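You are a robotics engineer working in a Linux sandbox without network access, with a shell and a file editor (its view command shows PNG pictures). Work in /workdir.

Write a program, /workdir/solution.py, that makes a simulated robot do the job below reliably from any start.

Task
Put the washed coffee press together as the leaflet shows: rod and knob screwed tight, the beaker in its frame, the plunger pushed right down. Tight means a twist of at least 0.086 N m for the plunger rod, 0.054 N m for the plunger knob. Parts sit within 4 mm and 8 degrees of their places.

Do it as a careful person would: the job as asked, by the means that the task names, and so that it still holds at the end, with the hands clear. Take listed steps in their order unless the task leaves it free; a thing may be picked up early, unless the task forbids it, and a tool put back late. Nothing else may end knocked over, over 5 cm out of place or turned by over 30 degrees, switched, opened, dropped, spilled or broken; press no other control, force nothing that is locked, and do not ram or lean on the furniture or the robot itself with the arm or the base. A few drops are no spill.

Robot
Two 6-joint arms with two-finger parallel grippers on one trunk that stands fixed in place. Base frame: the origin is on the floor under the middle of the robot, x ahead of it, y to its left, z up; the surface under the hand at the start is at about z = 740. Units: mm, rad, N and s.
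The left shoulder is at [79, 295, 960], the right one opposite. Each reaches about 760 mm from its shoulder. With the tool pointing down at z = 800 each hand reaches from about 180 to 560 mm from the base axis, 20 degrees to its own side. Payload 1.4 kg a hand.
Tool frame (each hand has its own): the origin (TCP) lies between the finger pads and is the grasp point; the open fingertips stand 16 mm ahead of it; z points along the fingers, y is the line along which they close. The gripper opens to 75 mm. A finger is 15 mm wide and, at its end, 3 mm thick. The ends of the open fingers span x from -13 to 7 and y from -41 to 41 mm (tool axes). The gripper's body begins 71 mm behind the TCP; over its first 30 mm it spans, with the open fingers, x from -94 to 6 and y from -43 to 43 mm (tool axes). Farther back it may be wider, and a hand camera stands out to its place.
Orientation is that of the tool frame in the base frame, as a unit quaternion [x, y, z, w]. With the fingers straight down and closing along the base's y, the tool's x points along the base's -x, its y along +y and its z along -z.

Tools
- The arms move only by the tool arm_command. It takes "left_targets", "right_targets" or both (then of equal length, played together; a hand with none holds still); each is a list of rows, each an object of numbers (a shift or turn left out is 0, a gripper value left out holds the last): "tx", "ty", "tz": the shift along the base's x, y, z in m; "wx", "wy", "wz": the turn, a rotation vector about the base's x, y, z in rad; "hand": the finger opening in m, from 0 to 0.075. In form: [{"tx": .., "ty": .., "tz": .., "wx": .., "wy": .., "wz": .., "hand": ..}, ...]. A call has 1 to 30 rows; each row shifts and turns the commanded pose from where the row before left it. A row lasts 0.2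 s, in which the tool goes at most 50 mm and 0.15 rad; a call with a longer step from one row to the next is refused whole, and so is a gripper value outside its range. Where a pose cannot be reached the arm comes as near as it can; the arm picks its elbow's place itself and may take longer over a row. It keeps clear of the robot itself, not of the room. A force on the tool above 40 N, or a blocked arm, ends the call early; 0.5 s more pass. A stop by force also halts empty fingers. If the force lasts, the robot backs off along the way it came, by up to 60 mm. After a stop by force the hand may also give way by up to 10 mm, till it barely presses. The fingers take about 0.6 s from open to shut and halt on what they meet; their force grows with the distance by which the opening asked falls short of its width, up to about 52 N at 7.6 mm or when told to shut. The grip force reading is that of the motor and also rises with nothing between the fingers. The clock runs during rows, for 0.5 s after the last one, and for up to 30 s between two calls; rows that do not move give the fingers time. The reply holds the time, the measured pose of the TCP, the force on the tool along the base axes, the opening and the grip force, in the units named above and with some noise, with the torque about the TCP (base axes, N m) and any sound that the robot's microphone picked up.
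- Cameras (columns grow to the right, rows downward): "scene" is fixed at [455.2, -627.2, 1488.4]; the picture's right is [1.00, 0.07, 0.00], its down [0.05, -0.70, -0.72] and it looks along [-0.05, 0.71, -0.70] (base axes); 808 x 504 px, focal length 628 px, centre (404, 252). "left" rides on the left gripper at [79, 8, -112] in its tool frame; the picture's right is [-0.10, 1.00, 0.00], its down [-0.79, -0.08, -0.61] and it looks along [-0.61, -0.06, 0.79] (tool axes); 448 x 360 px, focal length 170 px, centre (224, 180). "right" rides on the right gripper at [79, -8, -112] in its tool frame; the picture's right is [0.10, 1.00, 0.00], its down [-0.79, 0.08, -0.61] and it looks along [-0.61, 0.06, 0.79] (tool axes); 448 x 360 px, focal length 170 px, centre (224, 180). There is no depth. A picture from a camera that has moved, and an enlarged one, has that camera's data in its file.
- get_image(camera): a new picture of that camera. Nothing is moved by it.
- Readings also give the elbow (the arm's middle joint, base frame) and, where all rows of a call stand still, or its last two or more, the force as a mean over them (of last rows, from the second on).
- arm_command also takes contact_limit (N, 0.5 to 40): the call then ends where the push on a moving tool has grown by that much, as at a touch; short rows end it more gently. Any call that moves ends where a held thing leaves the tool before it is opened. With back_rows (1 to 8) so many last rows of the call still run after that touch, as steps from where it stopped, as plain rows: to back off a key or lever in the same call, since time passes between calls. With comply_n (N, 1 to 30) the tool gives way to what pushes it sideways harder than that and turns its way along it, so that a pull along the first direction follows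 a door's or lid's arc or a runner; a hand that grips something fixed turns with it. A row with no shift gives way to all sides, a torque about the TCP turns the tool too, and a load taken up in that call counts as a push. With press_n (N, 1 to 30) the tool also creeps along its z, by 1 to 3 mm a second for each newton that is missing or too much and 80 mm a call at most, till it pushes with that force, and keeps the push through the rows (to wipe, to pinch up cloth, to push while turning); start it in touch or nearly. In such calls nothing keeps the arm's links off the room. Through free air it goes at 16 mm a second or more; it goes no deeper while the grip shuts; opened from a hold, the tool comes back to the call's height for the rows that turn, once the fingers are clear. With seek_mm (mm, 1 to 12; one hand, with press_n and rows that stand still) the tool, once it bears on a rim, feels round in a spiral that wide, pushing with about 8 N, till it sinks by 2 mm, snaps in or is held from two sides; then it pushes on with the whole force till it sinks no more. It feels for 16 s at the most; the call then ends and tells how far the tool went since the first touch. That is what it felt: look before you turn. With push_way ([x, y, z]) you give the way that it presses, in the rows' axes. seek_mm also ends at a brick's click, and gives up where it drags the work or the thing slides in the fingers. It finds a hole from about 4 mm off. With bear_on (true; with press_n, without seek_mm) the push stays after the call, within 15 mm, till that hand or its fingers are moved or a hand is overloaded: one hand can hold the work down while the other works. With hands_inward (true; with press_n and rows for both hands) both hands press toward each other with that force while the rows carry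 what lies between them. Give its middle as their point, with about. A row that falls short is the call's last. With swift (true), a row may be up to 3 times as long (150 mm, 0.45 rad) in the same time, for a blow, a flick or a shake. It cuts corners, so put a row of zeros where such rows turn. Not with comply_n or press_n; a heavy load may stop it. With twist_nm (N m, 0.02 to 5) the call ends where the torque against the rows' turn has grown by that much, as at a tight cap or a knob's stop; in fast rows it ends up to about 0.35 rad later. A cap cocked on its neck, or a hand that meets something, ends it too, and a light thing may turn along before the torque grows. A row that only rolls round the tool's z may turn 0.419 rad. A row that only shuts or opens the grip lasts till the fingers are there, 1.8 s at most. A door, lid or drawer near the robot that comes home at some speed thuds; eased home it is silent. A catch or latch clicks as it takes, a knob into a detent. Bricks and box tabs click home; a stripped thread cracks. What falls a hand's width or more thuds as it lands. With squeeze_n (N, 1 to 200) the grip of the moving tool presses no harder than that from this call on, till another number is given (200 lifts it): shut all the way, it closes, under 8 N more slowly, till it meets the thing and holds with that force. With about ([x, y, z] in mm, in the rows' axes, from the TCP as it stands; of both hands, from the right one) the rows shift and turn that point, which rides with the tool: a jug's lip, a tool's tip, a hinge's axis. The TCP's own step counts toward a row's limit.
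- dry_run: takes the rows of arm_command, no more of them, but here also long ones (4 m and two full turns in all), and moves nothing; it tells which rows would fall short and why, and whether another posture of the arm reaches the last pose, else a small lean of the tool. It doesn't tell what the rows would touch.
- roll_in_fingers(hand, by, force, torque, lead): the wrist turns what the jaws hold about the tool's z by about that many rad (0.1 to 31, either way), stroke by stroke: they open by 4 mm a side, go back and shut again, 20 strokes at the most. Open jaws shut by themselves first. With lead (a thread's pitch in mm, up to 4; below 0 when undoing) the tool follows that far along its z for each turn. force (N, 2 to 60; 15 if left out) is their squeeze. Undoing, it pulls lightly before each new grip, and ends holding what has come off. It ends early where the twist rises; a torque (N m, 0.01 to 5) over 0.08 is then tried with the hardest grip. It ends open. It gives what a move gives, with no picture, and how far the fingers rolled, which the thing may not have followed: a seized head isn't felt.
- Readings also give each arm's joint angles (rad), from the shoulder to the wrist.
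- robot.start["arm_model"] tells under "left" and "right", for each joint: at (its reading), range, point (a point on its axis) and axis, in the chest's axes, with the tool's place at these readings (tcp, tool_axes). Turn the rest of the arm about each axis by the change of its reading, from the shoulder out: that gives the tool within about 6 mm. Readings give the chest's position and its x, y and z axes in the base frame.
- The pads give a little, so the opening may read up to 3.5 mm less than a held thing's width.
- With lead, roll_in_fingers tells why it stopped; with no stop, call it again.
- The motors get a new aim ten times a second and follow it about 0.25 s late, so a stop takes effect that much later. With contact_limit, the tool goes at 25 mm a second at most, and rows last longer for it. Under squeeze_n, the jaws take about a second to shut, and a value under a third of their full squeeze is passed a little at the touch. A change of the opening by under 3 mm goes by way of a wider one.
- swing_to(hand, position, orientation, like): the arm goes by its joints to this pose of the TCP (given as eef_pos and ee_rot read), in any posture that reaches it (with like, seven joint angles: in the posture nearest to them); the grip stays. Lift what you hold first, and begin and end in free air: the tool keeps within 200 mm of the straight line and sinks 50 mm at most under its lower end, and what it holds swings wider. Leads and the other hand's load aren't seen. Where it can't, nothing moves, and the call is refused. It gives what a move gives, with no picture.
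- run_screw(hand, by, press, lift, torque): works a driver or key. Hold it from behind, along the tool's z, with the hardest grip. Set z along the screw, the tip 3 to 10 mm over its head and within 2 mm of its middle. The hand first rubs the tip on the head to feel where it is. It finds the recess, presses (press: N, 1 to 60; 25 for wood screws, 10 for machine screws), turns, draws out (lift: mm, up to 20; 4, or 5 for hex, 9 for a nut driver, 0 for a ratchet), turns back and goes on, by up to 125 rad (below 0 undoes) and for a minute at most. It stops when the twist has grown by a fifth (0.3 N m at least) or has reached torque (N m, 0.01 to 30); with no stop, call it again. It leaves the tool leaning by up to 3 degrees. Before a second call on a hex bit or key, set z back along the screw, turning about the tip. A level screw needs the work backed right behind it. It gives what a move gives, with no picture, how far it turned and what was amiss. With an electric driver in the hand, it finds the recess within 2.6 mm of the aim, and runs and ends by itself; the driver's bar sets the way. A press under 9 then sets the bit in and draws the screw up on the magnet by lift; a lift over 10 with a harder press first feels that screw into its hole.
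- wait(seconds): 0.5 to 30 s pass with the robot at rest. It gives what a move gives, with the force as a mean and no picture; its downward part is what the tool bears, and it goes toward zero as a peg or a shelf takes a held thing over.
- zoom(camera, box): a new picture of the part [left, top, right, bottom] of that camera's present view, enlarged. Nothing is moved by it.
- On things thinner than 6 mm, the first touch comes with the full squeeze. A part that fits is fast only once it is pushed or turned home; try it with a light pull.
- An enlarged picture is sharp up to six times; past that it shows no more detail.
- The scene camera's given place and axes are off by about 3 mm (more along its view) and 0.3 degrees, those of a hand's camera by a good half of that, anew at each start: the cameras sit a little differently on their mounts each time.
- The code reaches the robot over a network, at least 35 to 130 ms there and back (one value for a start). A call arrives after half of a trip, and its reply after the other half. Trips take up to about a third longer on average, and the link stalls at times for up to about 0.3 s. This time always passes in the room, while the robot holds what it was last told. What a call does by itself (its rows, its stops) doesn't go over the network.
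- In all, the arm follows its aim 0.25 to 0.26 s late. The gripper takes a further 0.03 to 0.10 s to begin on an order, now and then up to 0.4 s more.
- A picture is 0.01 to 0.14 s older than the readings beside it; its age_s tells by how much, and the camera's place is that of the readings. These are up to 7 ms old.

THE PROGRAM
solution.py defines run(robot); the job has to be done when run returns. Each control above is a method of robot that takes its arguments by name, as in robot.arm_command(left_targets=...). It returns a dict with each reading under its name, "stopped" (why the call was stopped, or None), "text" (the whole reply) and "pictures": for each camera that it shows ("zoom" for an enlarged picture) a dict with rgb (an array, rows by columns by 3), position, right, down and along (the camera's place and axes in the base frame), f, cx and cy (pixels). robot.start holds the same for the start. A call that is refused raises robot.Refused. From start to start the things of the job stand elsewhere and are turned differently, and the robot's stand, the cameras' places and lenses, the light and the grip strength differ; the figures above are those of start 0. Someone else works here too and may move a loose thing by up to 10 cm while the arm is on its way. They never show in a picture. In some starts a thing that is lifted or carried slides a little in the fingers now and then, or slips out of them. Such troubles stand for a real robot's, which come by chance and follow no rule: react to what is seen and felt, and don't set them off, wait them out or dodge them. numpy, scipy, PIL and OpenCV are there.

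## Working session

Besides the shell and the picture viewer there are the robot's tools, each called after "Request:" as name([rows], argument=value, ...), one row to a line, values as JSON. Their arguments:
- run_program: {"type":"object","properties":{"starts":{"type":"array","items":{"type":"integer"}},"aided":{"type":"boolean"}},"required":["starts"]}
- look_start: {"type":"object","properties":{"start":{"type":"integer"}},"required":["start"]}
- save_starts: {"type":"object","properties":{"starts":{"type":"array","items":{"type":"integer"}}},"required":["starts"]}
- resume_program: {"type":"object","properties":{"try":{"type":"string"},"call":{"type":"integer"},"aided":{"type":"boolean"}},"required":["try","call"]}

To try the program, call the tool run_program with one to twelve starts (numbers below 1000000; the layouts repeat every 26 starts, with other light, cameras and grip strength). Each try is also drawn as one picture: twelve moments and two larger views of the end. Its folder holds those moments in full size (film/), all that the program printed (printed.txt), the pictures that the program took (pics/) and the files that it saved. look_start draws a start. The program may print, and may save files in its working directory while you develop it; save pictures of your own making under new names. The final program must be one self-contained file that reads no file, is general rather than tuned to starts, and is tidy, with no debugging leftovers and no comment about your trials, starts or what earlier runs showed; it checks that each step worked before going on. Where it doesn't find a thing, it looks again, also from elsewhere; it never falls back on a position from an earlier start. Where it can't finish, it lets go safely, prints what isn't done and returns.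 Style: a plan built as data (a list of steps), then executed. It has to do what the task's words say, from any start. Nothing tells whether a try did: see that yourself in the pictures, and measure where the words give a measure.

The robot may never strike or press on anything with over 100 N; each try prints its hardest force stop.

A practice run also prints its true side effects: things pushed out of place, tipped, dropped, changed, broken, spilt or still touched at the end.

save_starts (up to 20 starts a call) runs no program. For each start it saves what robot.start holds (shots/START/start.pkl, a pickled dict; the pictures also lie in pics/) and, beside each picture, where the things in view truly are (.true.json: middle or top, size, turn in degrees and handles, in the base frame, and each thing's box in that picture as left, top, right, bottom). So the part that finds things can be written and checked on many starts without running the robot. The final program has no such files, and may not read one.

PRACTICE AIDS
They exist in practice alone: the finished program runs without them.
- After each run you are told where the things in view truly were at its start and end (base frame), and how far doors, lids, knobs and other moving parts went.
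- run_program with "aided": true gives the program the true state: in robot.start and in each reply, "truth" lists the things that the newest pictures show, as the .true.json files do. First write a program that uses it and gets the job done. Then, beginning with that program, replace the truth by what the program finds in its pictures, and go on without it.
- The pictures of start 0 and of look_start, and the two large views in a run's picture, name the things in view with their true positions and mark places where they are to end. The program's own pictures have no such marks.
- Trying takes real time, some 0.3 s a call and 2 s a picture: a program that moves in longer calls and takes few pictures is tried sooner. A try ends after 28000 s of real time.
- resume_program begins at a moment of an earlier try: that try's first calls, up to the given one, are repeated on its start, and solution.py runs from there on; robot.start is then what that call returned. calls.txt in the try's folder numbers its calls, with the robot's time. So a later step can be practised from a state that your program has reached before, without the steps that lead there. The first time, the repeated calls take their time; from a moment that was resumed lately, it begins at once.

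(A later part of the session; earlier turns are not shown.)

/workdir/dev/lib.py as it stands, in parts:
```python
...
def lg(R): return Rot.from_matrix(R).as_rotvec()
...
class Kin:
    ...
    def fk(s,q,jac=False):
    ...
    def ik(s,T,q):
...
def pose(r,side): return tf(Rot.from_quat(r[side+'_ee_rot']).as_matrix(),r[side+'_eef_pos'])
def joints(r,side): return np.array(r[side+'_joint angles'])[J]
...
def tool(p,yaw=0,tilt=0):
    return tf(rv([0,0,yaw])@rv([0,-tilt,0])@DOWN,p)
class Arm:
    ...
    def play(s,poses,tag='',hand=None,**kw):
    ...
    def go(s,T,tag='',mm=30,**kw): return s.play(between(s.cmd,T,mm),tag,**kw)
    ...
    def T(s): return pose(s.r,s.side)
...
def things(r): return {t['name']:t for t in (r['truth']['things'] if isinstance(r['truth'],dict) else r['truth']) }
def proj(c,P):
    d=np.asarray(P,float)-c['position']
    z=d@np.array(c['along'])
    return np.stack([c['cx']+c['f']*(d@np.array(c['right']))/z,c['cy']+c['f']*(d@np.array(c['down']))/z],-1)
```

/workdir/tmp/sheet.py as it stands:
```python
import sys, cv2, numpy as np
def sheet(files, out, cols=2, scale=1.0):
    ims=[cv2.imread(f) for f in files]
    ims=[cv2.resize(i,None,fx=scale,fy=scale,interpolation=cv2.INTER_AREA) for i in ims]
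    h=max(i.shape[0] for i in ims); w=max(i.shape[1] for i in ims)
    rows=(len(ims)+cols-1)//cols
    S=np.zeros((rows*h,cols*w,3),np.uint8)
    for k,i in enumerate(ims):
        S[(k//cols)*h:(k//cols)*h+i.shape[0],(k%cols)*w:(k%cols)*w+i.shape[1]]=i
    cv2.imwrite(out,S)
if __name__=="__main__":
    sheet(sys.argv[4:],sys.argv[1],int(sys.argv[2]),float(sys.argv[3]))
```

Request:
run_program(starts=[4], aided=true)

```text
start 4: the program ran to its end; ended at 15 s after 15 calls; force stops 0; side effects: none; picture: runs/005_start4/film.png
truly, at the start (base frame, mm): cross plate middle [367.0, -20.0, 749.0], turned -124.0 degrees; mesh disc middle [320.0, 136.0, 759.0], turned -90.0 degrees; spring plate middle [415.0, 135.0, 760.0], turned -90.0 degrees; press lid middle [350.0, -143.0, 759.0], turned -54.0 degrees; glass beaker middle [491.0, -142.0, 799.0], turned 106.0 degrees; press frame middle [513.0, 12.0, 793.0], turned 31.0 degrees; plunger rod middle [495.0, 135.0, 822.0], turned 180.0 degrees; plunger knob middle [397.0, -231.0, 752.0], turned -162.0 degrees; drying board middle [400.0, 135.0, 749.0], turned -90.0 degrees; pizza box lid flap middle [435.0, 378.0, 741.0], turned to 0.0 degrees (shut 90.0, open 0.0); tea towel middle [387.0, -407.0, 757.0]
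truly, at the end (base frame, mm): cross plate middle [367.0, -20.0, 749.0], turned -124.0 degrees; mesh disc middle [320.0, 136.0, 759.0], turned -90.0 degrees; spring plate middle [415.0, 135.0, 760.0], turned -90.0 degrees; press lid middle [350.0, -143.0, 759.0], turned -54.0 degrees; glass beaker middle [491.0, -142.0, 799.0], turned 106.0 degrees; press frame middle [513.0, 12.0, 793.0], turned 31.0 degrees; plunger rod middle [495.0, 135.0, 822.0], turned 180.0 degrees; plunger knob middle [397.0, -231.0, 752.0], turned -162.0 degrees; drying board middle [400.0, 135.0, 749.0], turned -90.0 degrees; tea towel middle [387.0, -407.0, 757.0]; pizza box lid flap middle [435.0, 378.0, 741.0], turned to 0.0 degrees (shut 90.0, open 0.0); yellow napkin middle [627.0, -411.0, 755.0]; pizza box lid middle [435.0, 491.0, 741.0], turned to 0.0 degrees (shut 90.0, open 0.0); leaflet middle [740.0, 48.0, 873.0], turned -79.0 degrees; pizza box left lid wing middle [544.0, 488.0, 741.0], turned to 0.0 degrees (shut 90.0, open 0.0)
truly, parts that move: pizza box lid flap turns from 90 (shut) to 0 (open) degrees: 0 at the start, 0 to 0 on the way, 0 at the end; pizza box right lid wing turns from 90 (shut) to 0 (open) degrees: 0 at the start, 0 to 0 on the way, 0 at the end; pizza box lid turns from 90 (shut) to 0 (open) degrees: 0 at the start, 0 to 0 on the way, 0 at the end; pizza box right back ear turns from 90 (shut) to 0 (open) degrees: 0 at the start, 0 to 0 on the way, 0 at the end; pizza box left lid wing turns from 90 (shut) to 0 (open) degrees: 0 at the start, 0 to 0 on the way, 0 at the end; pizza box back wall turns from 90 (shut) to 0 (open) degrees: -0 at the start, -0 to -0 on the way, -0 at the end
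e': 'mesh disc', 'centre': [320.0, 136.0, 759.0], 'size': [60.0, 60.0, 1.0], 'yaw': -90.0, 'tilt': 0, 'foot_top_z': [758.0, 759.0]}, {'name': 'spring plate', 'centre': [415.0, 135.0, 760.0], 'size': [59.0, 59.0, 4.0], 'yaw': -90.0, 'tilt': 0, 'foot_top_z': [758.0, 762.0]}, {'name': 'press lid', 'centre': [350.0, -143.0, 759.0], 'size': [71.0, 71.0, 38.0], 'yaw': -54.0, 'tilt': 0, 'foot_top_z': [740.0, 778.0]}, {'name': 'glass beaker', 'centre': [491.0, -142.0, 799.0], 'size': [66.0, 66.0, 118.0], 'yaw': 106.0, 'tilt': 0, 'foot_top_z': [740.0, 858.0]}, {'name': 'press frame', 'centre': [513.0, 12.0, 793.0], 'size': [118.0, 74.0, 106.0], 'yaw': 31.0, 'tilt': 0, 'foot_top_z': [740.0, 846.0]}, {'name': 'plunger rod', 'centre': [495.0, 135.0, 822.0], 'size': [16.0, 16.0, 148.0], 'yaw': 180.0, 'tilt': 0, 'foot_top_z': [748.0, 896.0]}, {'name': 'plunger knob', 'centre': [397.0, -231.0, 752.0], 'size': [27.0, 27.0, 25.0], 'yaw': -162.0, 'tilt': 0, 'foot_top_z': [740.0, 765.0]}, {'name': 'drying board', 'centre': [400.0, 135.0, 749.0], 'size': [90.0, 250.0, 18.0], 'yaw': -90.0, 'tilt': 0, 'foot_top_z': [740.0, 758.0]}, {'name': 'pizza box right lid wing', 'centre': [326.0, 488.0, 741.0], 'handles': [[309.0, 475.0, 741.0]], 'moves': 'turns', 'axis': [0.0, 1.0, 0.0], 'pivot': [348.0, 491.0, 741.0], 'now': 0.0, 'shut_open': [90.0, 0.0]}, {'name': 'pizza box lid flap', 'centre': [435.0, 378.0, 741.0], 'handles': [[435.0, 362.0, 741.0]], 'moves': 'turns', 'axis': [-1.0, 0.0, 0.0], 'pivot': [435.0, 401.0, 741.0], 'now': 0.0, 'shut_open': [90.0, 0.0]}, {'name': 'pizza box lid', 'centre': [435.0, 491.0, 741.0], 'moves': 'turns', 'axis': [-1.0, 0.0, 0.0], 'pivot': [435.0, 583.0, 741.0], 'now': 0.0, 'shut_open': [90.0, 0.0]}, {'name': 'leaflet', 'centre': [740.0, 48.0, 873.0], 'size': [420.0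, 193.0, 265.0], 'yaw': -79.0, 'tilt': 0, 'foot_top_z': [740.0, 1005.0]}, {'name': 'pizza box right back ear', 'centre': [317.0, 610.0, 741.0], 'handles': [[321.0, 588.0, 741.0]], 'moves': 'turns', 'axis': [-1.0, 0.0, 0.0], 'pivot': [316.0, 639.0, 741.0], 'now': 0.0, 'shut_open': [90.0, 0.0]}, {'name': 'tea towel', 'centre': [387.0, -407.0, 757.0], 'corners': [[333.0, -510.0, 741.0], [466.0, -504.0, 762.0], [480.0, -306.0, 744.0], [362.0, -304.0, 751.0]], 'top_z': 797.0}, {'name': 'pizza box left lid wing', 'centre': [544.0, 488.0, 741.0], 'handles': [[561.0, 475.0, 741.0]], 'moves': 'turns', 'axis': [0.0, -1.0, 0.0], 'pivot': [522.0, 491.0, 741.0], 'now': 0.0, 'shut_open': [90.0, 0.0]}]
```

```bash
cd /workdir; ls runs/005*/pics; python3 tmp/sheet.py tmp/a.png 3 1 $(ls runs/005*/pics/*.png | grep -v 000_)
```

```text
000_left.json
000_left.png
000_right.json
000_right.png
000_scene.json
000_scene.png
005_right.json
005_right.png
006_zoom.json
006_zoom.png
007_zoom.json
007_zoom.png
013_left.json
013_left.png
014_zoom.json
014_zoom.png
015_zoom.json
015_zoom.png
017_left.json
017_left.png
```

View /workdir/tmp/a.png

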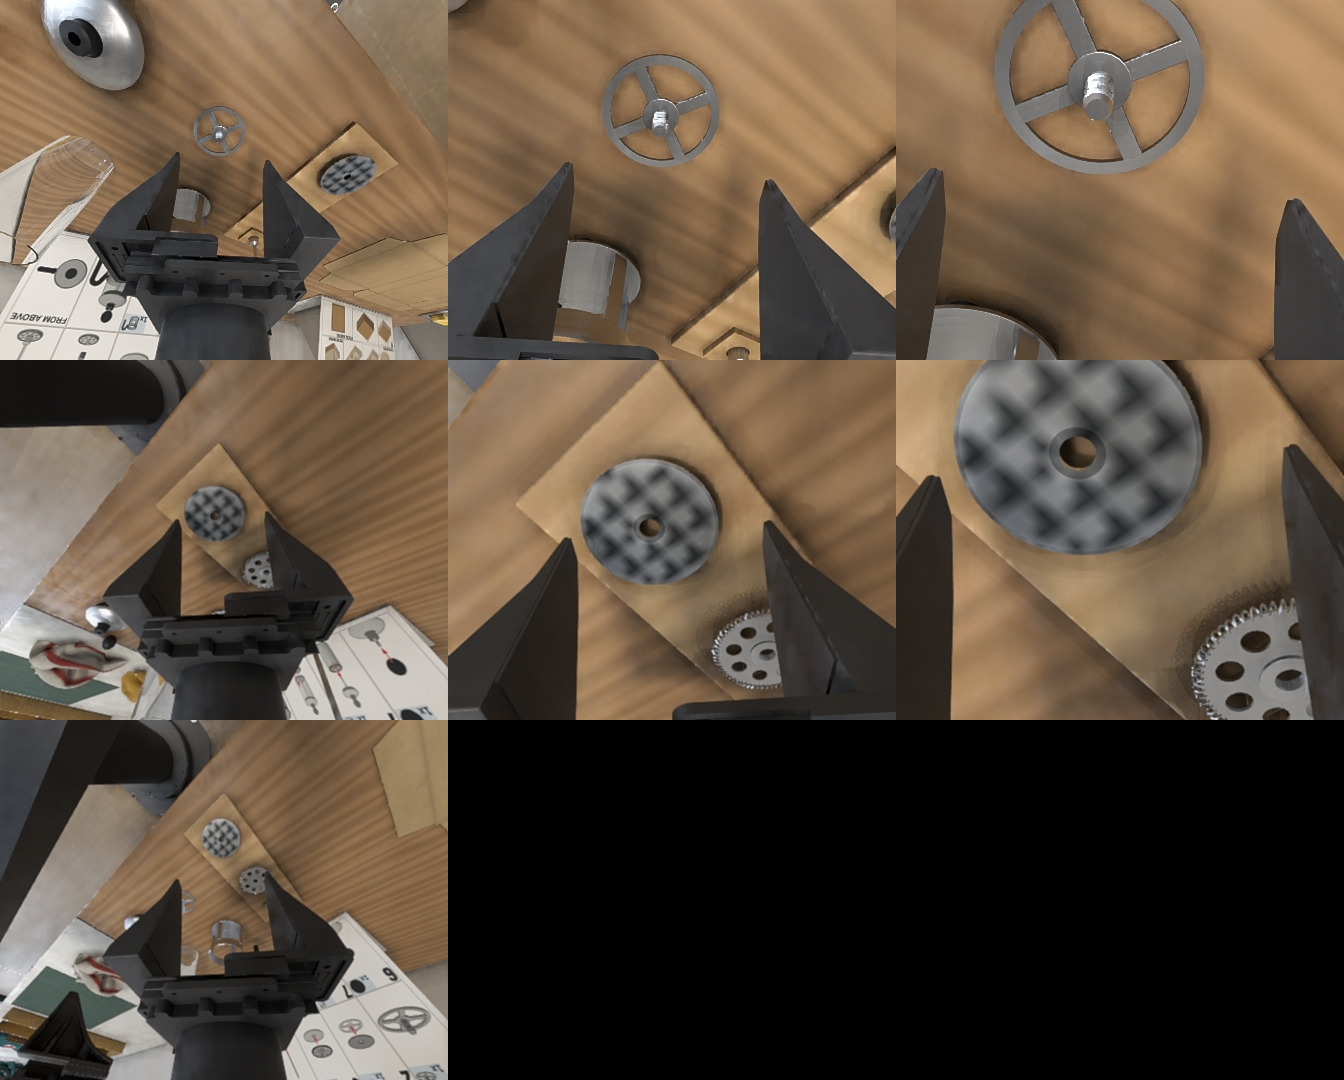

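```bash
cd /workdir; cat > solution.py <<'EOF'
import sys; sys.path.insert(0,'/workdir/dev')
from lib import *
def run(robot):
    log=[]; shots=[]
    th=things(robot.start)
    a=Arm(robot,'right',log); b=Arm(robot,'left',log)
    def shot(side,names,tag):
        r=robot.get_image(camera=side); shots.append((tag,None,r))
        t=things(r)
        for n in names:
            if n in t and 'box' in t[n]:
                l,tp,rr,bt=t[n]['box']; w=max((rr-l)*1.15,(bt-tp)*1.15*448/360,75); h=w*360/448
                cx=np.clip((l+rr)/2,w/2,448-w/2); cy=np.clip((tp+bt)/2,h/2,360-h/2)
                z=robot.zoom(camera=side,box=[cx-w/2,cy-h/2,cx+w/2,cy+h/2]); shots.append((tag,n,z))
    def view(arm,name,z,tilt,back,names=None):
        c=np.array(th[name]['centre']); base=np.array([60,300 if arm is b else -300])
        d=c[:2]-base; yaw=np.arctan2(d[1],d[0]); d/=np.linalg.norm(d)
        p=c[:2]-back*d
        arm.go(tool([*p,950],yaw,tilt)); arm.go(tool([*p,z],yaw,tilt))
        shot(arm.side,names or [name],f'{name} {tilt}')
        arm.go(tool([*p,950],yaw,tilt))
    b.go(tool([250,330,1000]))
    view(a,'cross plate',780,0.75,0)
    view(a,'plunger knob',790,0.65,0)
    view(a,'glass beaker',900,0.75,40)
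    a.go(tool([330,-250,1000],0.3))
    view(b,'press lid',800,0.75,15)
    view(b,'mesh disc',790,0.75,0,['mesh disc','spring plate','plunger rod'])
    view(b,'spring plate',795,0.5,10,['spring plate','plunger rod'])
    view(b,'press frame',880,0.75,40)
    pickle.dump((robot.start,log,shots),open('log.pkl','wb'))
    def sz(n,w):
        c=robot.start['pictures']['scene']; u=proj(c,th[n]['centre']); h=w*504/808
        shots.append(('scene',n,robot.zoom(camera='scene',box=[u[0]-w/2,u[1]-h/2,u[0]+w/2,u[1]+h/2])))
    b.go(tool([250,330,1000]))
    for n in ['plunger rod','press frame','glass beaker','press lid']: sz(n,140 if n!='glass beaker' else 190)
    pickle.dump((robot.start,log,shots),open('log.pkl','wb'))
EOF
```

```text
(no output)
```

Request:
run_program(starts=[12], aided=true)

```text
start 12: the program ran to its end; ended at 43 s after 35 calls; force stops 0; side effects: none; picture: runs/006_start12/film.png
truly, at the start (base frame, mm): cross plate middle [445.0, -4.0, 749.0], turned -100.0 degrees; mesh disc middle [401.0, 264.0, 759.0], turned -95.0 degrees; spring plate middle [495.0, 255.0, 760.0], turned -95.0 degrees; press lid middle [372.0, 103.0, 759.0], turned 150.0 degrees; glass beaker middle [612.0, -94.0, 799.0], turned 126.0 degrees; press frame middle [521.0, 106.0, 793.0], turned -169.0 degrees; plunger rod middle [575.0, 248.0, 822.0], turned 175.0 degrees; plunger knob middle [331.0, -139.0, 752.0], turned -130.0 degrees; drying board middle [481.0, 257.0, 749.0], turned -95.0 degrees; pizza box lid flap middle [485.0, 427.0, 741.0], turned to 0.0 degrees (shut 90.0, open 0.0); pizza box right lid wing middle [376.0, 537.0, 741.0], turned to 0.0 degrees (shut 90.0, open 0.0); pizza box lid middle [485.0, 541.0, 741.0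], turned to 0.0 degrees (shut 90.0, open 0.0); tea towel middle [436.0, -357.0, 757.0]
truly, at the end (base frame, mm): cross plate middle [445.0, -4.0, 749.0], turned -100.0 degrees; mesh disc middle [401.0, 264.0, 759.0], turned -95.0 degrees; spring plate middle [495.0, 255.0, 760.0], turned -95.0 degrees; press lid middle [372.0, 103.0, 759.0], turned 150.0 degrees; glass beaker middle [612.0, -94.0, 799.0], turned 126.0 degrees; press frame middle [521.0, 106.0, 793.0], turned -169.0 degrees; plunger rod middle [575.0, 248.0, 822.0], turned 175.0 degrees; plunger knob middle [331.0, -139.0, 752.0], turned -130.0 degrees; tea towel middle [436.0, -357.0, 757.0]; drying board middle [481.0, 257.0, 749.0], turned -95.0 degrees; pizza box right lid wing middle [376.0, 537.0, 741.0], turned to 0.0 degrees (shut 90.0, open 0.0); pizza box lid flap middle [485.0, 427.0, 741.0], turned to 0.0 degrees (shut 90.0, open 0.0); pizza box lid middle [485.0, 541.0, 741.0], turned to 0.0 degrees (shut 90.0, open 0.0); yellow napkin middle [677.0, -361.0, 755.0]; pizza box right back ear middle [368.0, 660.0, 741.0], turned to 0.0 degrees (shut 90.0, open 0.0)
truly, parts that move: pizza box lid flap turns from 90 (shut) to 0 (open) degrees: 0 at the start, 0 to 0 on the way, 0 at the end; pizza box right lid wing turns from 90 (shut) to 0 (open) degrees: 0 at the start, 0 to 0 on the way, 0 at the end; pizza box lid turns from 90 (shut) to 0 (open) degrees: 0 at the start, 0 to 0 on the way, 0 at the end; pizza box right back ear turns from 90 (shut) to 0 (open) degrees: 0 at the start, 0 to 0 on the way, 0 at the end; pizza box left lid wing turns from 90 (shut) to 0 (open) degrees: 0 at the start, 0 to 0 on the way, 0 at the end; pizza box back wall turns from 90 (shut) to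 0 (open) degrees: -0 at the start, -0 to -0 on the way, -0 at the end
```

```bash
cd /workdir; python3 tmp/sheet.py tmp/a.png 4 1 $(ls runs/006*/pics/*zoom.png | head -10)
```

```text
(no output)
```

View /workdir/tmp/a.png

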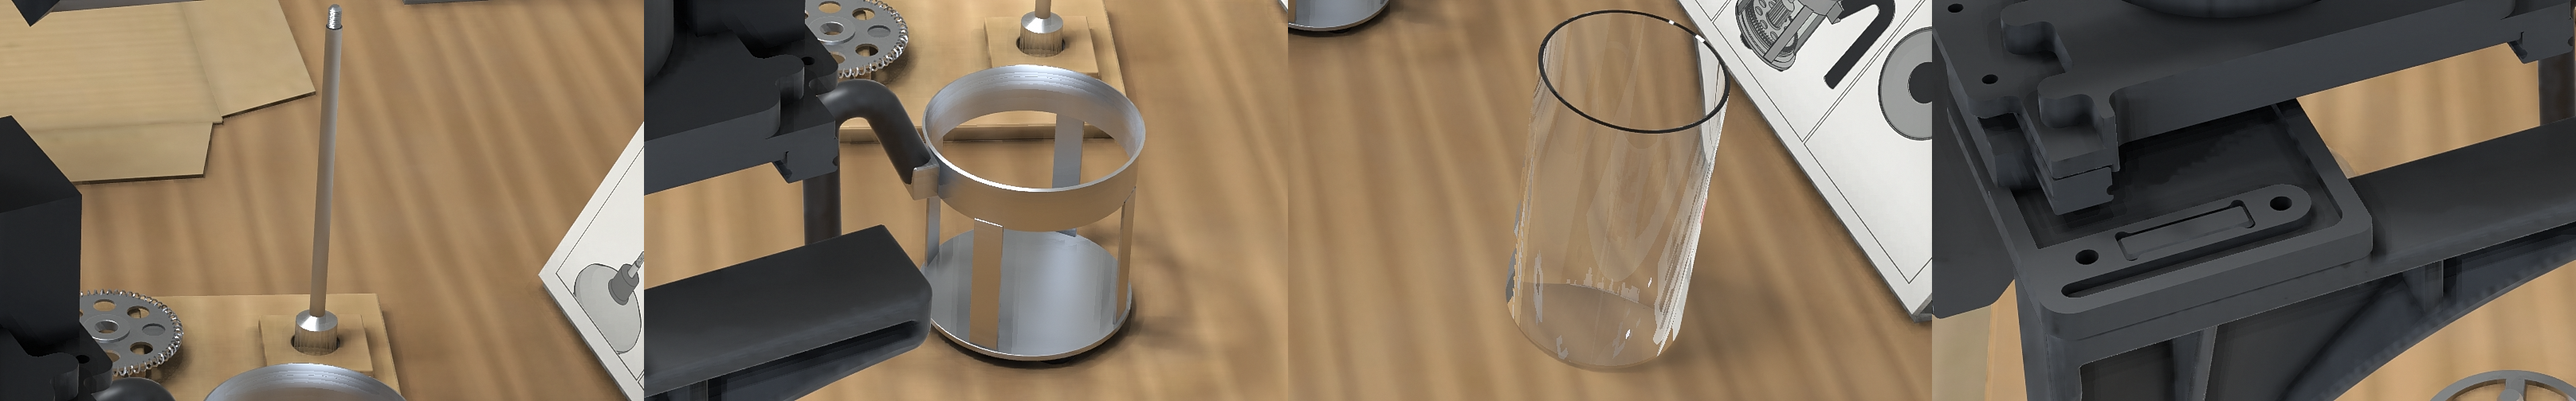

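```bash
cd /workdir; cat >> dev/lib.py <<'EOF'
def circ(c,r,n=90):
    a=np.linspace(0,2*np.pi,n); return np.c_[c[0]+r*np.cos(a),c[1]+r*np.sin(a),np.full(n,float(c[2]))]
def draw(img,c,P,col=(0,255,0),s=1):
    import cv2
    if ((np.asarray(P)-c['position'])@np.array(c['along'])).min()<10: return
    cv2.polylines(img,[np.round(((proj(c,P)+.5)*s-.5)*16).astype(np.int32)],False,col,1,cv2.LINE_AA,4)
def grid(ims,cols,out):
    import cv2
    h=max(i.shape[0] for i in ims); w=max(i.shape[1] for i in ims); rows=(len(ims)+cols-1)//cols
    S=np.zeros((rows*h,cols*w,3),np.uint8)
    for k,i in enumerate(ims):
        if i.ndim==2: i=np.dstack([i]*3)
        S[(k//cols)*h:(k//cols)*h+i.shape[0],(k%cols)*w:(k%cols)*w+i.shape[1]]=i
    cv2.imwrite(out,S[...,::-1])
EOF
python3 - <<'EOF'
import sys; sys.path.insert(0,'dev')
from lib import *
st,log,shots=pickle.load(open('runs/006_start12/log.pkl','rb'))
th=things(st); ims=[]
for tag,n,r in shots[:7]:
    c=list(r['pictures'].values())[0]; im=c['rgb'].copy()
    for n,rad,z in [('cross plate',29,742),('mesh disc',30,759),('spring plate',29.5,760),('press lid',35.5,752),('glass beaker',33,858),('plunger knob',13,752)]:
        draw(im,c,circ([*th[n]['centre'][:2],z],rad))
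    ims.append(im)
grid(ims,4,'tmp/a.png')
EOF
```

```text
(no output)
```

View /workdir/tmp/a.png

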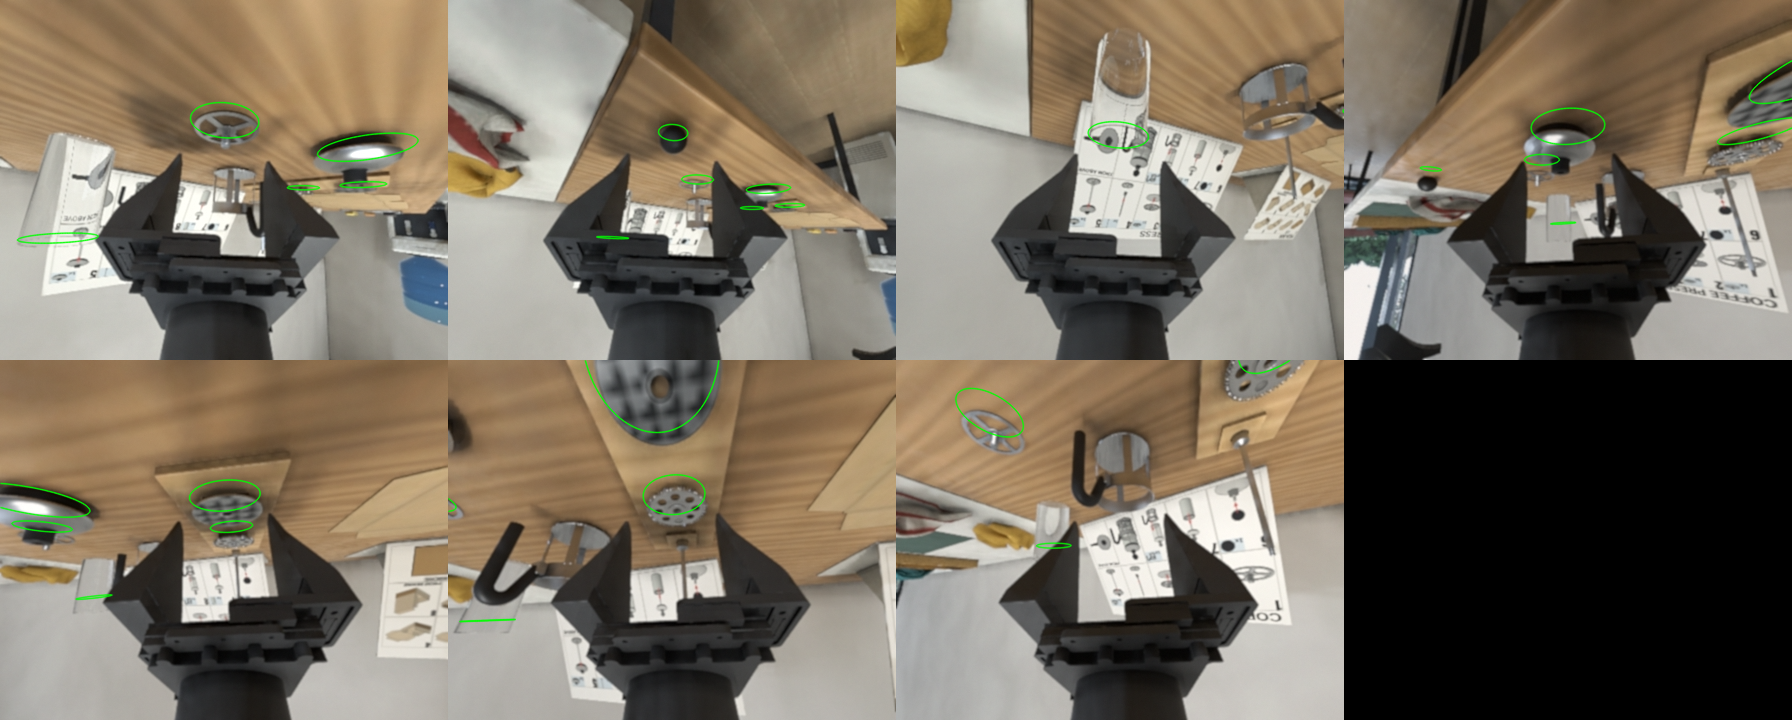

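```bash
cd /workdir; python3 - <<'EOF'
s=open('solution.py').read()
s=s.replace("""        t=things(r)
        for n in names:
            if n in t and 'box' in t[n]:
                l,tp,rr,bt=t[n]['box']; w=max((rr-l)*1.15,(bt-tp)*1.15*448/360,75); h=w*360/448
                cx=np.clip((l+rr)/2,w/2,448-w/2); cy=np.clip((tp+bt)/2,h/2,360-h/2)
""","""        c=r['pictures'][side]
        for n in names:
            for dz in ([0] if n!='plunger rod' else [-60,70]):
                P=np.array(th[n]['centre'])+[0,0,dz]; u=proj(c,P)+([0,6] if side=='right' else [-4,14])
                w=max(75,1.35*170*min(th[n]['size'][1]*(1 if th[n]['size'][2]<100 else 2),150)/np.linalg.norm(P-c['position'])); h=w*360/448
                cx=np.clip(u[0],w/2,448-w/2); cy=np.clip(u[1],h/2,360-h/2)
""")
s=s[:s.index("    def sz(")]
open('solution.py','w').write(s)
EOF
```

```text
(no output)
```

Request:
run_program(starts=[12], aided=true)

```text
start 12: the program ran to its end; ended at 41 s after 42 calls; force stops 0; side effects: none; picture: runs/007_start12/film.png
truly, at the start (base frame, mm): cross plate middle [445.0, -4.0, 749.0], turned -100.0 degrees; mesh disc middle [401.0, 264.0, 759.0], turned -95.0 degrees; spring plate middle [495.0, 255.0, 760.0], turned -95.0 degrees; press lid middle [372.0, 103.0, 759.0], turned 150.0 degrees; glass beaker middle [612.0, -94.0, 799.0], turned 126.0 degrees; press frame middle [521.0, 106.0, 793.0], turned -169.0 degrees; plunger rod middle [575.0, 248.0, 822.0], turned 175.0 degrees; plunger knob middle [331.0, -139.0, 752.0], turned -130.0 degrees; drying board middle [481.0, 257.0, 749.0], turned -95.0 degrees; pizza box lid flap middle [485.0, 427.0, 741.0], turned to 0.0 degrees (shut 90.0, open 0.0); pizza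 box right lid wing middle [376.0, 537.0, 741.0], turned to 0.0 degrees (shut 90.0, open 0.0); pizza box lid middle [485.0, 541.0, 741.0], turned to 0.0 degrees (shut 90.0, open 0.0); tea towel middle [436.0, -357.0, 757.0]
truly, at the end (base frame, mm): cross plate middle [445.0, -4.0, 749.0], turned -100.0 degrees; mesh disc middle [401.0, 264.0, 759.0], turned -95.0 degrees; spring plate middle [495.0, 255.0, 760.0], turned -95.0 degrees; press lid middle [372.0, 103.0, 759.0], turned 150.0 degrees; glass beaker middle [612.0, -94.0, 799.0], turned 126.0 degrees; press frame middle [521.0, 106.0, 793.0], turned -169.0 degrees; plunger rod middle [575.0, 248.0, 822.0], turned 175.0 degrees; plunger knob middle [331.0, -139.0, 752.0], turned -130.0 degrees; drying board middle [481.0, 257.0, 749.0], turned -95.0 degrees; tea towel middle [436.0, -357.0, 757.0]; leaflet middle [798.0, 103.0, 873.0], turned -83.0 degrees; pizza box lid flap middle [485.0, 427.0, 741.0], turned to 0.0 degrees (shut 90.0, open 0.0); yellow napkin middle [677.0, -361.0, 755.0]
truly, parts that move: pizza box lid flap turns from 90 (shut) to 0 (open) degrees: 0 at the start, 0 to 0 on the way, 0 at the end; pizza box right lid wing turns from 90 (shut) to 0 (open) degrees: 0 at the start, 0 to 0 on the way, 0 at the end; pizza box lid turns from 90 (shut) to 0 (open) degrees: 0 at the start, 0 to 0 on the way, 0 at the end; pizza box right back ear turns from 90 (shut) to 0 (open) degrees: 0 at the start, 0 to 0 on the way, 0 at the end; pizza box left lid wing turns from 90 (shut) to 0 (open) degrees: 0 at the start, 0 to 0 on the way, 0 at the end; pizza box back wall turns from 90 (shut) to 0 (open) degrees: -0 at the start, -0 to -0 on the way, -0 at the end; pizza box left back ear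 turns from 90 (shut) to 0 (open) degrees: 0 at the start, 0 to 0 on the way, 0 at the end
```

```bash
cd /workdir; python3 - <<'EOF'
import sys; sys.path.insert(0,'dev')
from lib import *
st,log,shots=pickle.load(open('runs/007_start12/log.pkl','rb'))
ims=[list(r['pictures'].values())[0]['rgb'][::-1,::-1] for t,n,r in shots if n]
print([(t,n) for t,n,r in shots if n])
grid(ims,4,'tmp/a.png')
EOF
```

```text
[('cross plate 0.75', 'cross plate'), ('plunger knob 0.65', 'plunger knob'), ('glass beaker 0.75', 'glass beaker'), ('press lid 0.75', 'press lid'), ('mesh disc 0.75', 'mesh disc'), ('mesh disc 0.75', 'spring plate'), ('mesh disc 0.75', 'plunger rod'), ('mesh disc 0.75', 'plunger rod'), ('spring plate 0.5', 'spring plate'), ('spring plate 0.5', 'plunger rod'), ('spring plate 0.5', 'plunger rod'), ('press frame 0.75', 'press frame')]
```

View /workdir/tmp/a.png

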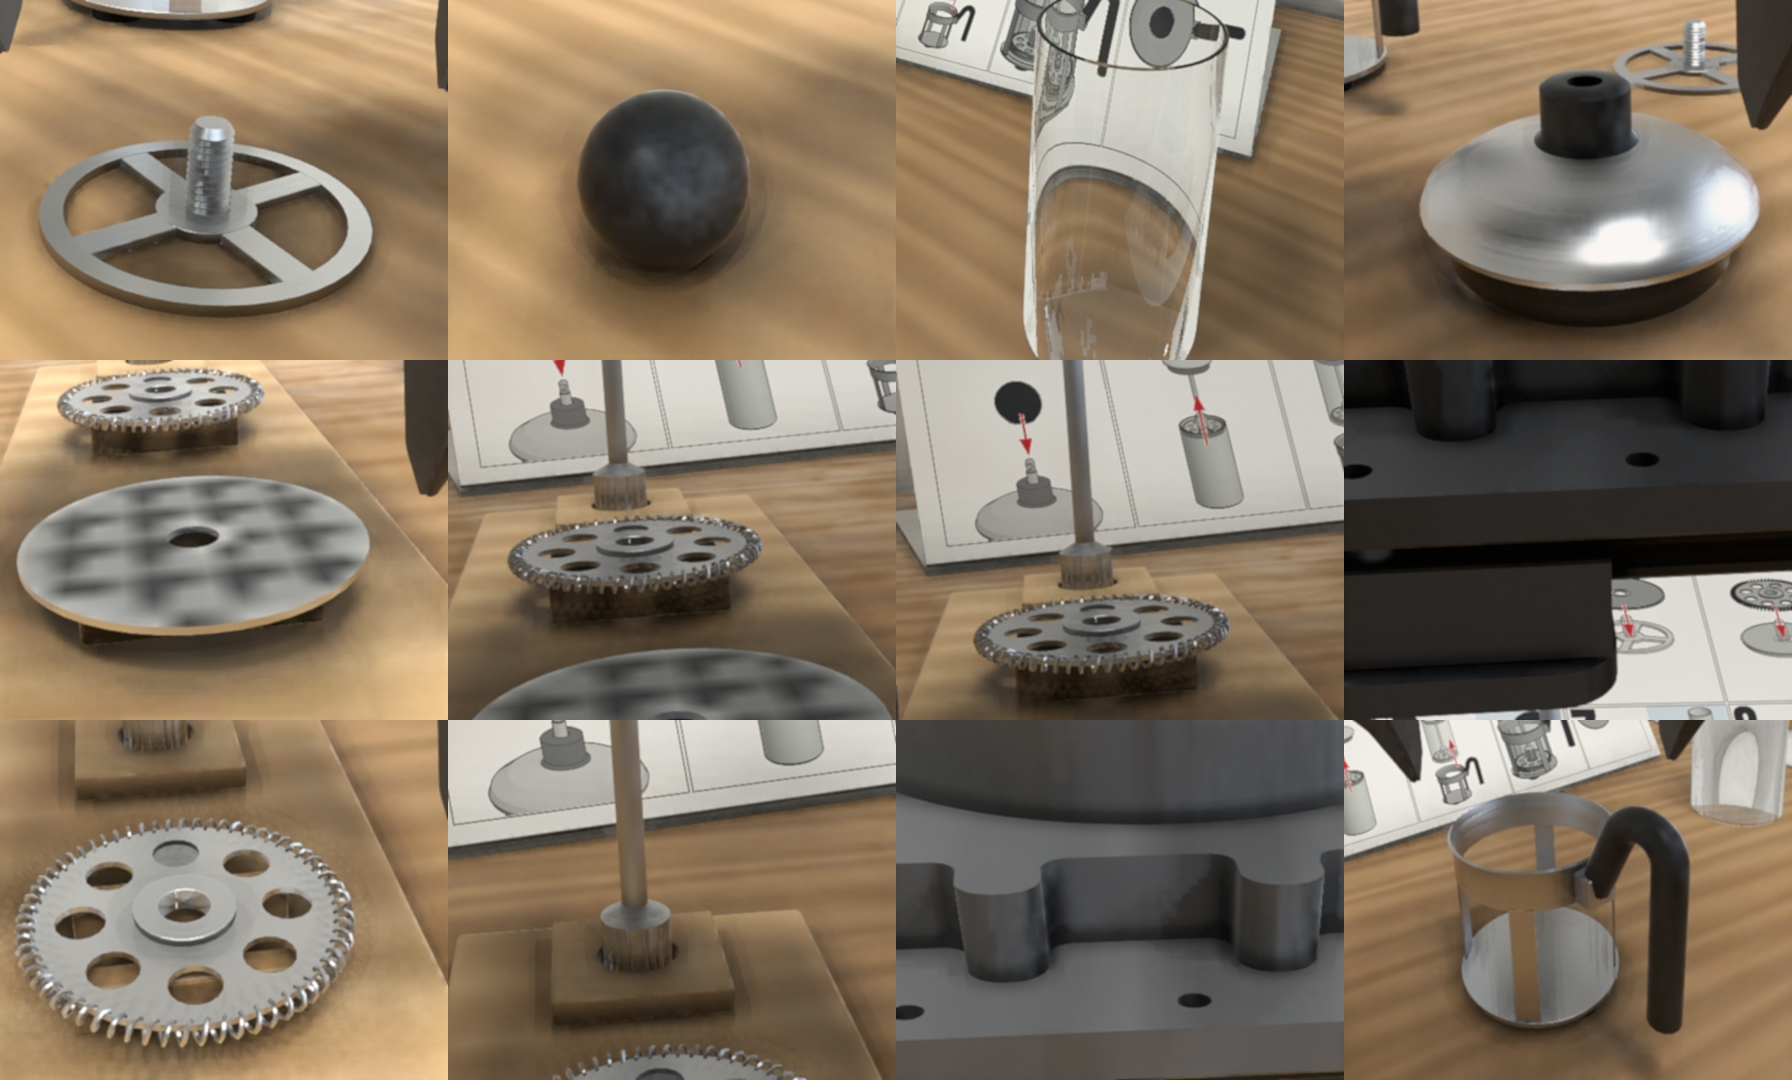

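```bash
cd /workdir; cat >> dev/lib.py <<'EOF'
def qfine(k,r,side):
    q=joints(r,side); T,Jm=k.fk(q,True); P=pose(r,side)
    A=np.vstack([Jm[:3]/0.08,Jm[3:]/0.0007,np.eye(6)/0.0004])
    b=np.r_[(P[:3,3]-T[:3,3])/0.08,lg(P[:3,:3]@T[:3,:3].T)/0.0007,np.zeros(6)]
    return q+np.linalg.lstsq(A,b,rcond=None)[0]
EOF
cat > solution.py <<'EOF'
import sys; sys.path.insert(0,'/workdir/dev')
from lib import *
def run(robot):
    log=[]; data=[]
    rng=np.random.default_rng(1)
    a=Arm(robot,'right',log); b=Arm(robot,'left',log)
    b.go(tool([250,330,1000]))
    a.go(tool([380,-120,920],0.4),'go')
    q0,_=a.k.ik(a.cmd,a.q)
    D=np.array([8,25,17,16,16,16])*1e-3
    for hold in [1,2,4]:
        for i in range(60):
            q=qfine(a.k,a.r,'right')
            sg=np.where(rng.random(6)<0.5+np.clip((q0-q)/0.06,-.4,.4),1,-1)
            A=sg*D*rng.uniform(0.6,{1:2.4,2:1.8,4:1.6}[hold],6)
            a.play([a.k.fk(q+A)]*hold+[a.k.fk(q)])
            q2=qfine(a.k,a.r,'right')
            data.append((hold,A,q2-q,q))
    pickle.dump((robot.start,log,data),open('log.pkl','wb'))
EOF
cat >> dev/lib.py <<'EOF'
def scatter(xs,ys,xr,yr,title='',W=300,H=220,cols=None):
    import cv2
    im=np.full((H,W,3),255,np.uint8)
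    fx=lambda x:int((x-xr[0])/(xr[1]-xr[0])*W); fy=lambda y:int(H-(y-yr[0])/(yr[1]-yr[0])*H)
    cv2.line(im,(fx(0),0),(fx(0),H),(200,200,200)); cv2.line(im,(0,fy(0)),(W,fy(0)),(200,200,200)); cv2.rectangle(im,(0,0),(W-1,H-1),(0,0,0))
    for i,(x,y) in enumerate(zip(xs,ys)): cv2.circle(im,(fx(x),fy(y)),2,(200,0,0) if cols is None else cols[i],-1)
    cv2.putText(im,f'{title} x{xr} y{yr}',(3,12),0,0.35,(0,0,0)); return im
EOF
```

```text
(no output)
```

Request:
run_program(starts=[7])

```text
start 7: the program ran to its end; ended at 238 s after 182 calls; force stops 0; side effects: none; picture: runs/008_start7/film.png
truly, at the start (base frame, mm): cross plate middle [533.0, 59.0, 749.0], turned 79.0 degrees; mesh disc middle [411.0, 187.0, 759.0], turned -72.0 degrees; spring plate middle [501.0, 217.0, 760.0], turned -72.0 degrees; press lid middle [339.0, -18.0, 759.0], turned -12.0 degrees; glass beaker middle [486.0, -180.0, 799.0], turned -85.0 degrees; press frame middle [526.0, -37.0, 793.0], turned -173.0 degrees; plunger rod middle [576.0, 242.0, 822.0], turned -162.0 degrees; plunger knob middle [328.0, -106.0, 752.0], turned 116.0 degrees; tea towel middle [436.0, -407.0, 757.0]; drying board middle [486.0, 212.0, 749.0], turned -72.0 degrees; pizza box lid flap middle [485.0, 377.0, 741.0], turned to 0.0 degrees (shut 90.0, open 0.0); pizza box right lid wing middle [376.0, 487.0, 741.0], turned to 0.0 degrees (shut 90.0, open 0.0)
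truly, at the end (base frame, mm): cross plate middle [533.0, 59.0, 749.0], turned 79.0 degrees; mesh disc middle [411.0, 187.0, 759.0], turned -72.0 degrees; spring plate middle [501.0, 217.0, 760.0], turned -72.0 degrees; press lid middle [339.0, -18.0, 759.0], turned -12.0 degrees; glass beaker middle [486.0, -180.0, 799.0], turned -85.0 degrees; press frame middle [526.0, -37.0, 793.0], turned -173.0 degrees; plunger rod middle [576.0, 242.0, 822.0], turned -162.0 degrees; plunger knob middle [328.0, -106.0, 752.0], turned 116.0 degrees; tea towel middle [436.0, -407.0, 757.0]; pizza box right lid wing middle [376.0, 487.0, 741.0], turned to 0.0 degrees (shut 90.0, open 0.0); pizza box lid flap middle [485.0, 377.0, 741.0], turned to 0.0 degrees (shut 90.0, open 0.0); drying board middle [486.0, 212.0, 749.0], turned -72.0 degrees; pizza box lid middle [485.0, 491.0, 741.0], turned to 0.0 degrees (shut 90.0, open 0.0); pizza box right back ear middle [368.0, 610.0, 741.0], turned to 0.0 degrees (shut 90.0, open 0.0); leaflet middle [780.0, 20.0, 873.0], turned -85.0 degrees; yellow napkin middle [677.0, -411.0, 755.0]
truly, parts that move: pizza box lid flap turns from 90 (shut) to 0 (open) degrees: 0 at the start, 0 to 0 on the way, 0 at the end; pizza box right lid wing turns from 90 (shut) to 0 (open) degrees: 0 at the start, 0 to 0 on the way, 0 at the end; pizza box lid turns from 90 (shut) to 0 (open) degrees: 0 at the start, 0 to 0 on the way, 0 at the end; pizza box right back ear turns from 90 (shut) to 0 (open) degrees: 0 at the start, 0 to 0 on the way, 0 at the end; pizza box back wall turns from 90 (shut) to 0 (open) degrees: -0 at the start, -0 to -0 on the way, -0 at the end
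```

```bash
cd /workdir; python3 - <<'EOF'
import sys; sys.path.insert(0,'dev')
from lib import *
st,log,data=pickle.load(open('runs/008_start7/log.pkl','rb'))
ims=[]
for h in [1,2,4]:
    A=np.array([d[1] for d in data if d[0]==h])*1000; Dq=np.array([d[2] for d in data if d[0]==h])*1000
    for j in range(6):
        m=25 if j==0 else 60
        ims.append(scatter(A[:,j],Dq[:,j],(-m,m),(-12,12),f'h{h} j{j}'))
grid(ims,6,'tmp/a.png')
EOF
```

```text
(no output)
```

View /workdir/tmp/a.png

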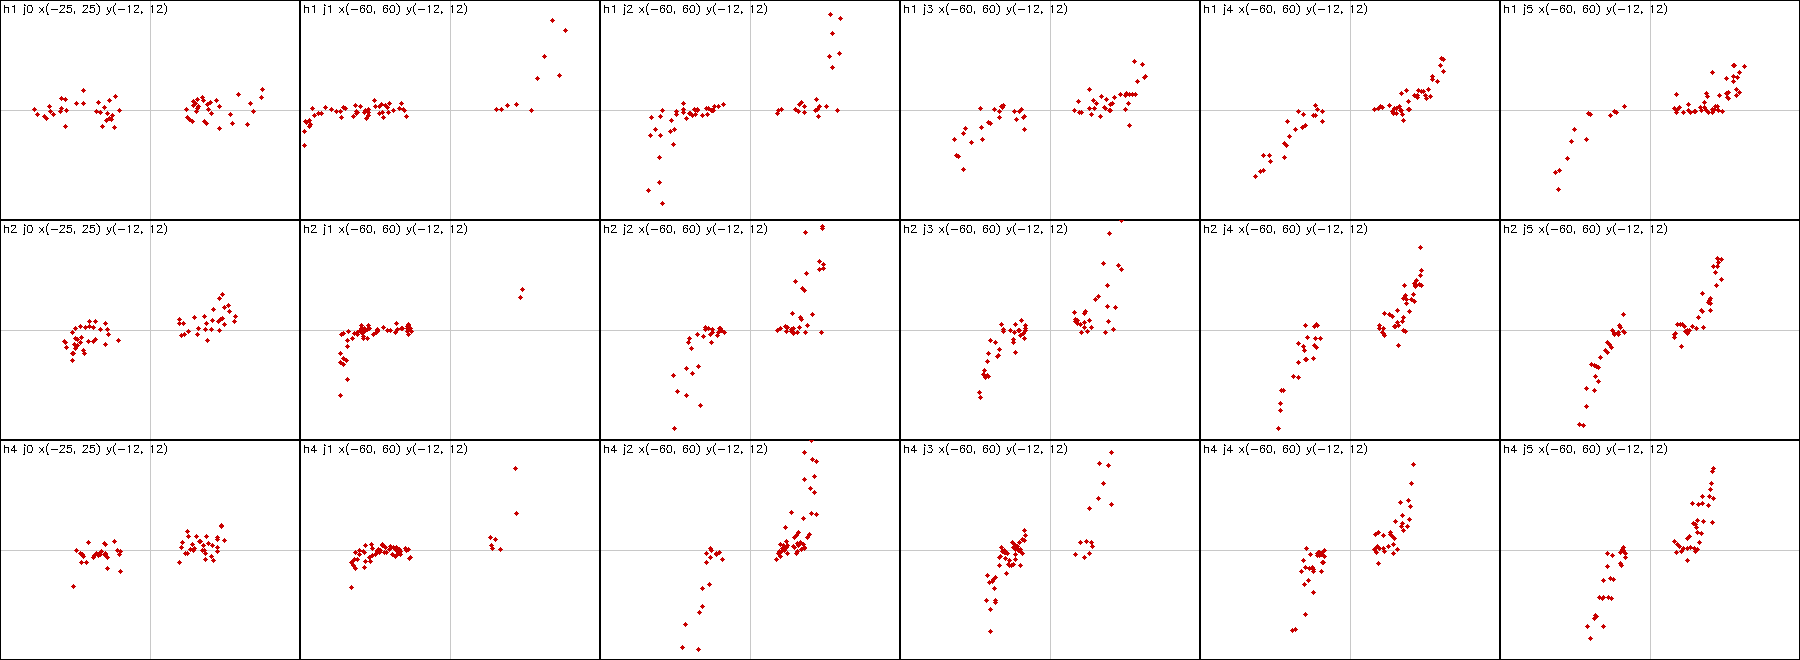

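```bash
cd /workdir; cat > solution.py <<'EOF'
import sys; sys.path.insert(0,'/workdir/dev')
from lib import *
def run(robot):
    log=[]; shots=[]
    th=things(robot.start)
    A={s:Arm(robot,s,log) for s in ['left','right']}
    sg={'left':1,'right':-1}
    def park(s): A[s].go(tool([170,sg[s]*470,1000],sg[s]*0.9),mm=45)
    def keep(tag,r,side=None):
        shots.append(dict(tag=tag,side=side,pic=list(r['pictures'].values())[0],r=A[side].r if side else None,truth=r.get('truth')))
    park('left'); park('right')
    c=robot.start['pictures']['scene']
    u=proj(c,[[x,y,z] for x in (240,690) for y in (-410,310) for z in (740,860)])
    lo=np.clip(u.min(0),0,[808,504]); hi=np.clip(u.max(0),0,[808,504])
    keep('scene',robot.zoom(camera='scene',box=[*lo,*hi]))
    for s in A:
        a=A[s]; g=sg[s]
        for k,(p,yaw,tilt) in enumerate([((320,90,1020),-0.2,0.45),((330,-30,980),-0.9,0.25),((420,150,970),0.3,0.1),((400,30,960),-0.3,0.0),((400,100,960),-1.5,0.0),((430,0,960),-0.6,0.7),((350,200,960),0.6,0.0),((500,50,960),-0.5,0.4)]):
            a.go(tool([p[0],p[1]*g,p[2]],yaw*g,tilt),mm=45); a.play([a.cmd]*3)
            keep(f'v{k}',robot.zoom(camera=s,box=[20,0,244,180]),s)
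            keep(f'v{k}',robot.zoom(camera=s,box=[204,0,428,180]),s)
        a.go(tool([320,90*g,1000])); park(s)
    pickle.dump((robot.start,log,shots),open('log.pkl','wb'))
EOF
```

```text
(no output)
```

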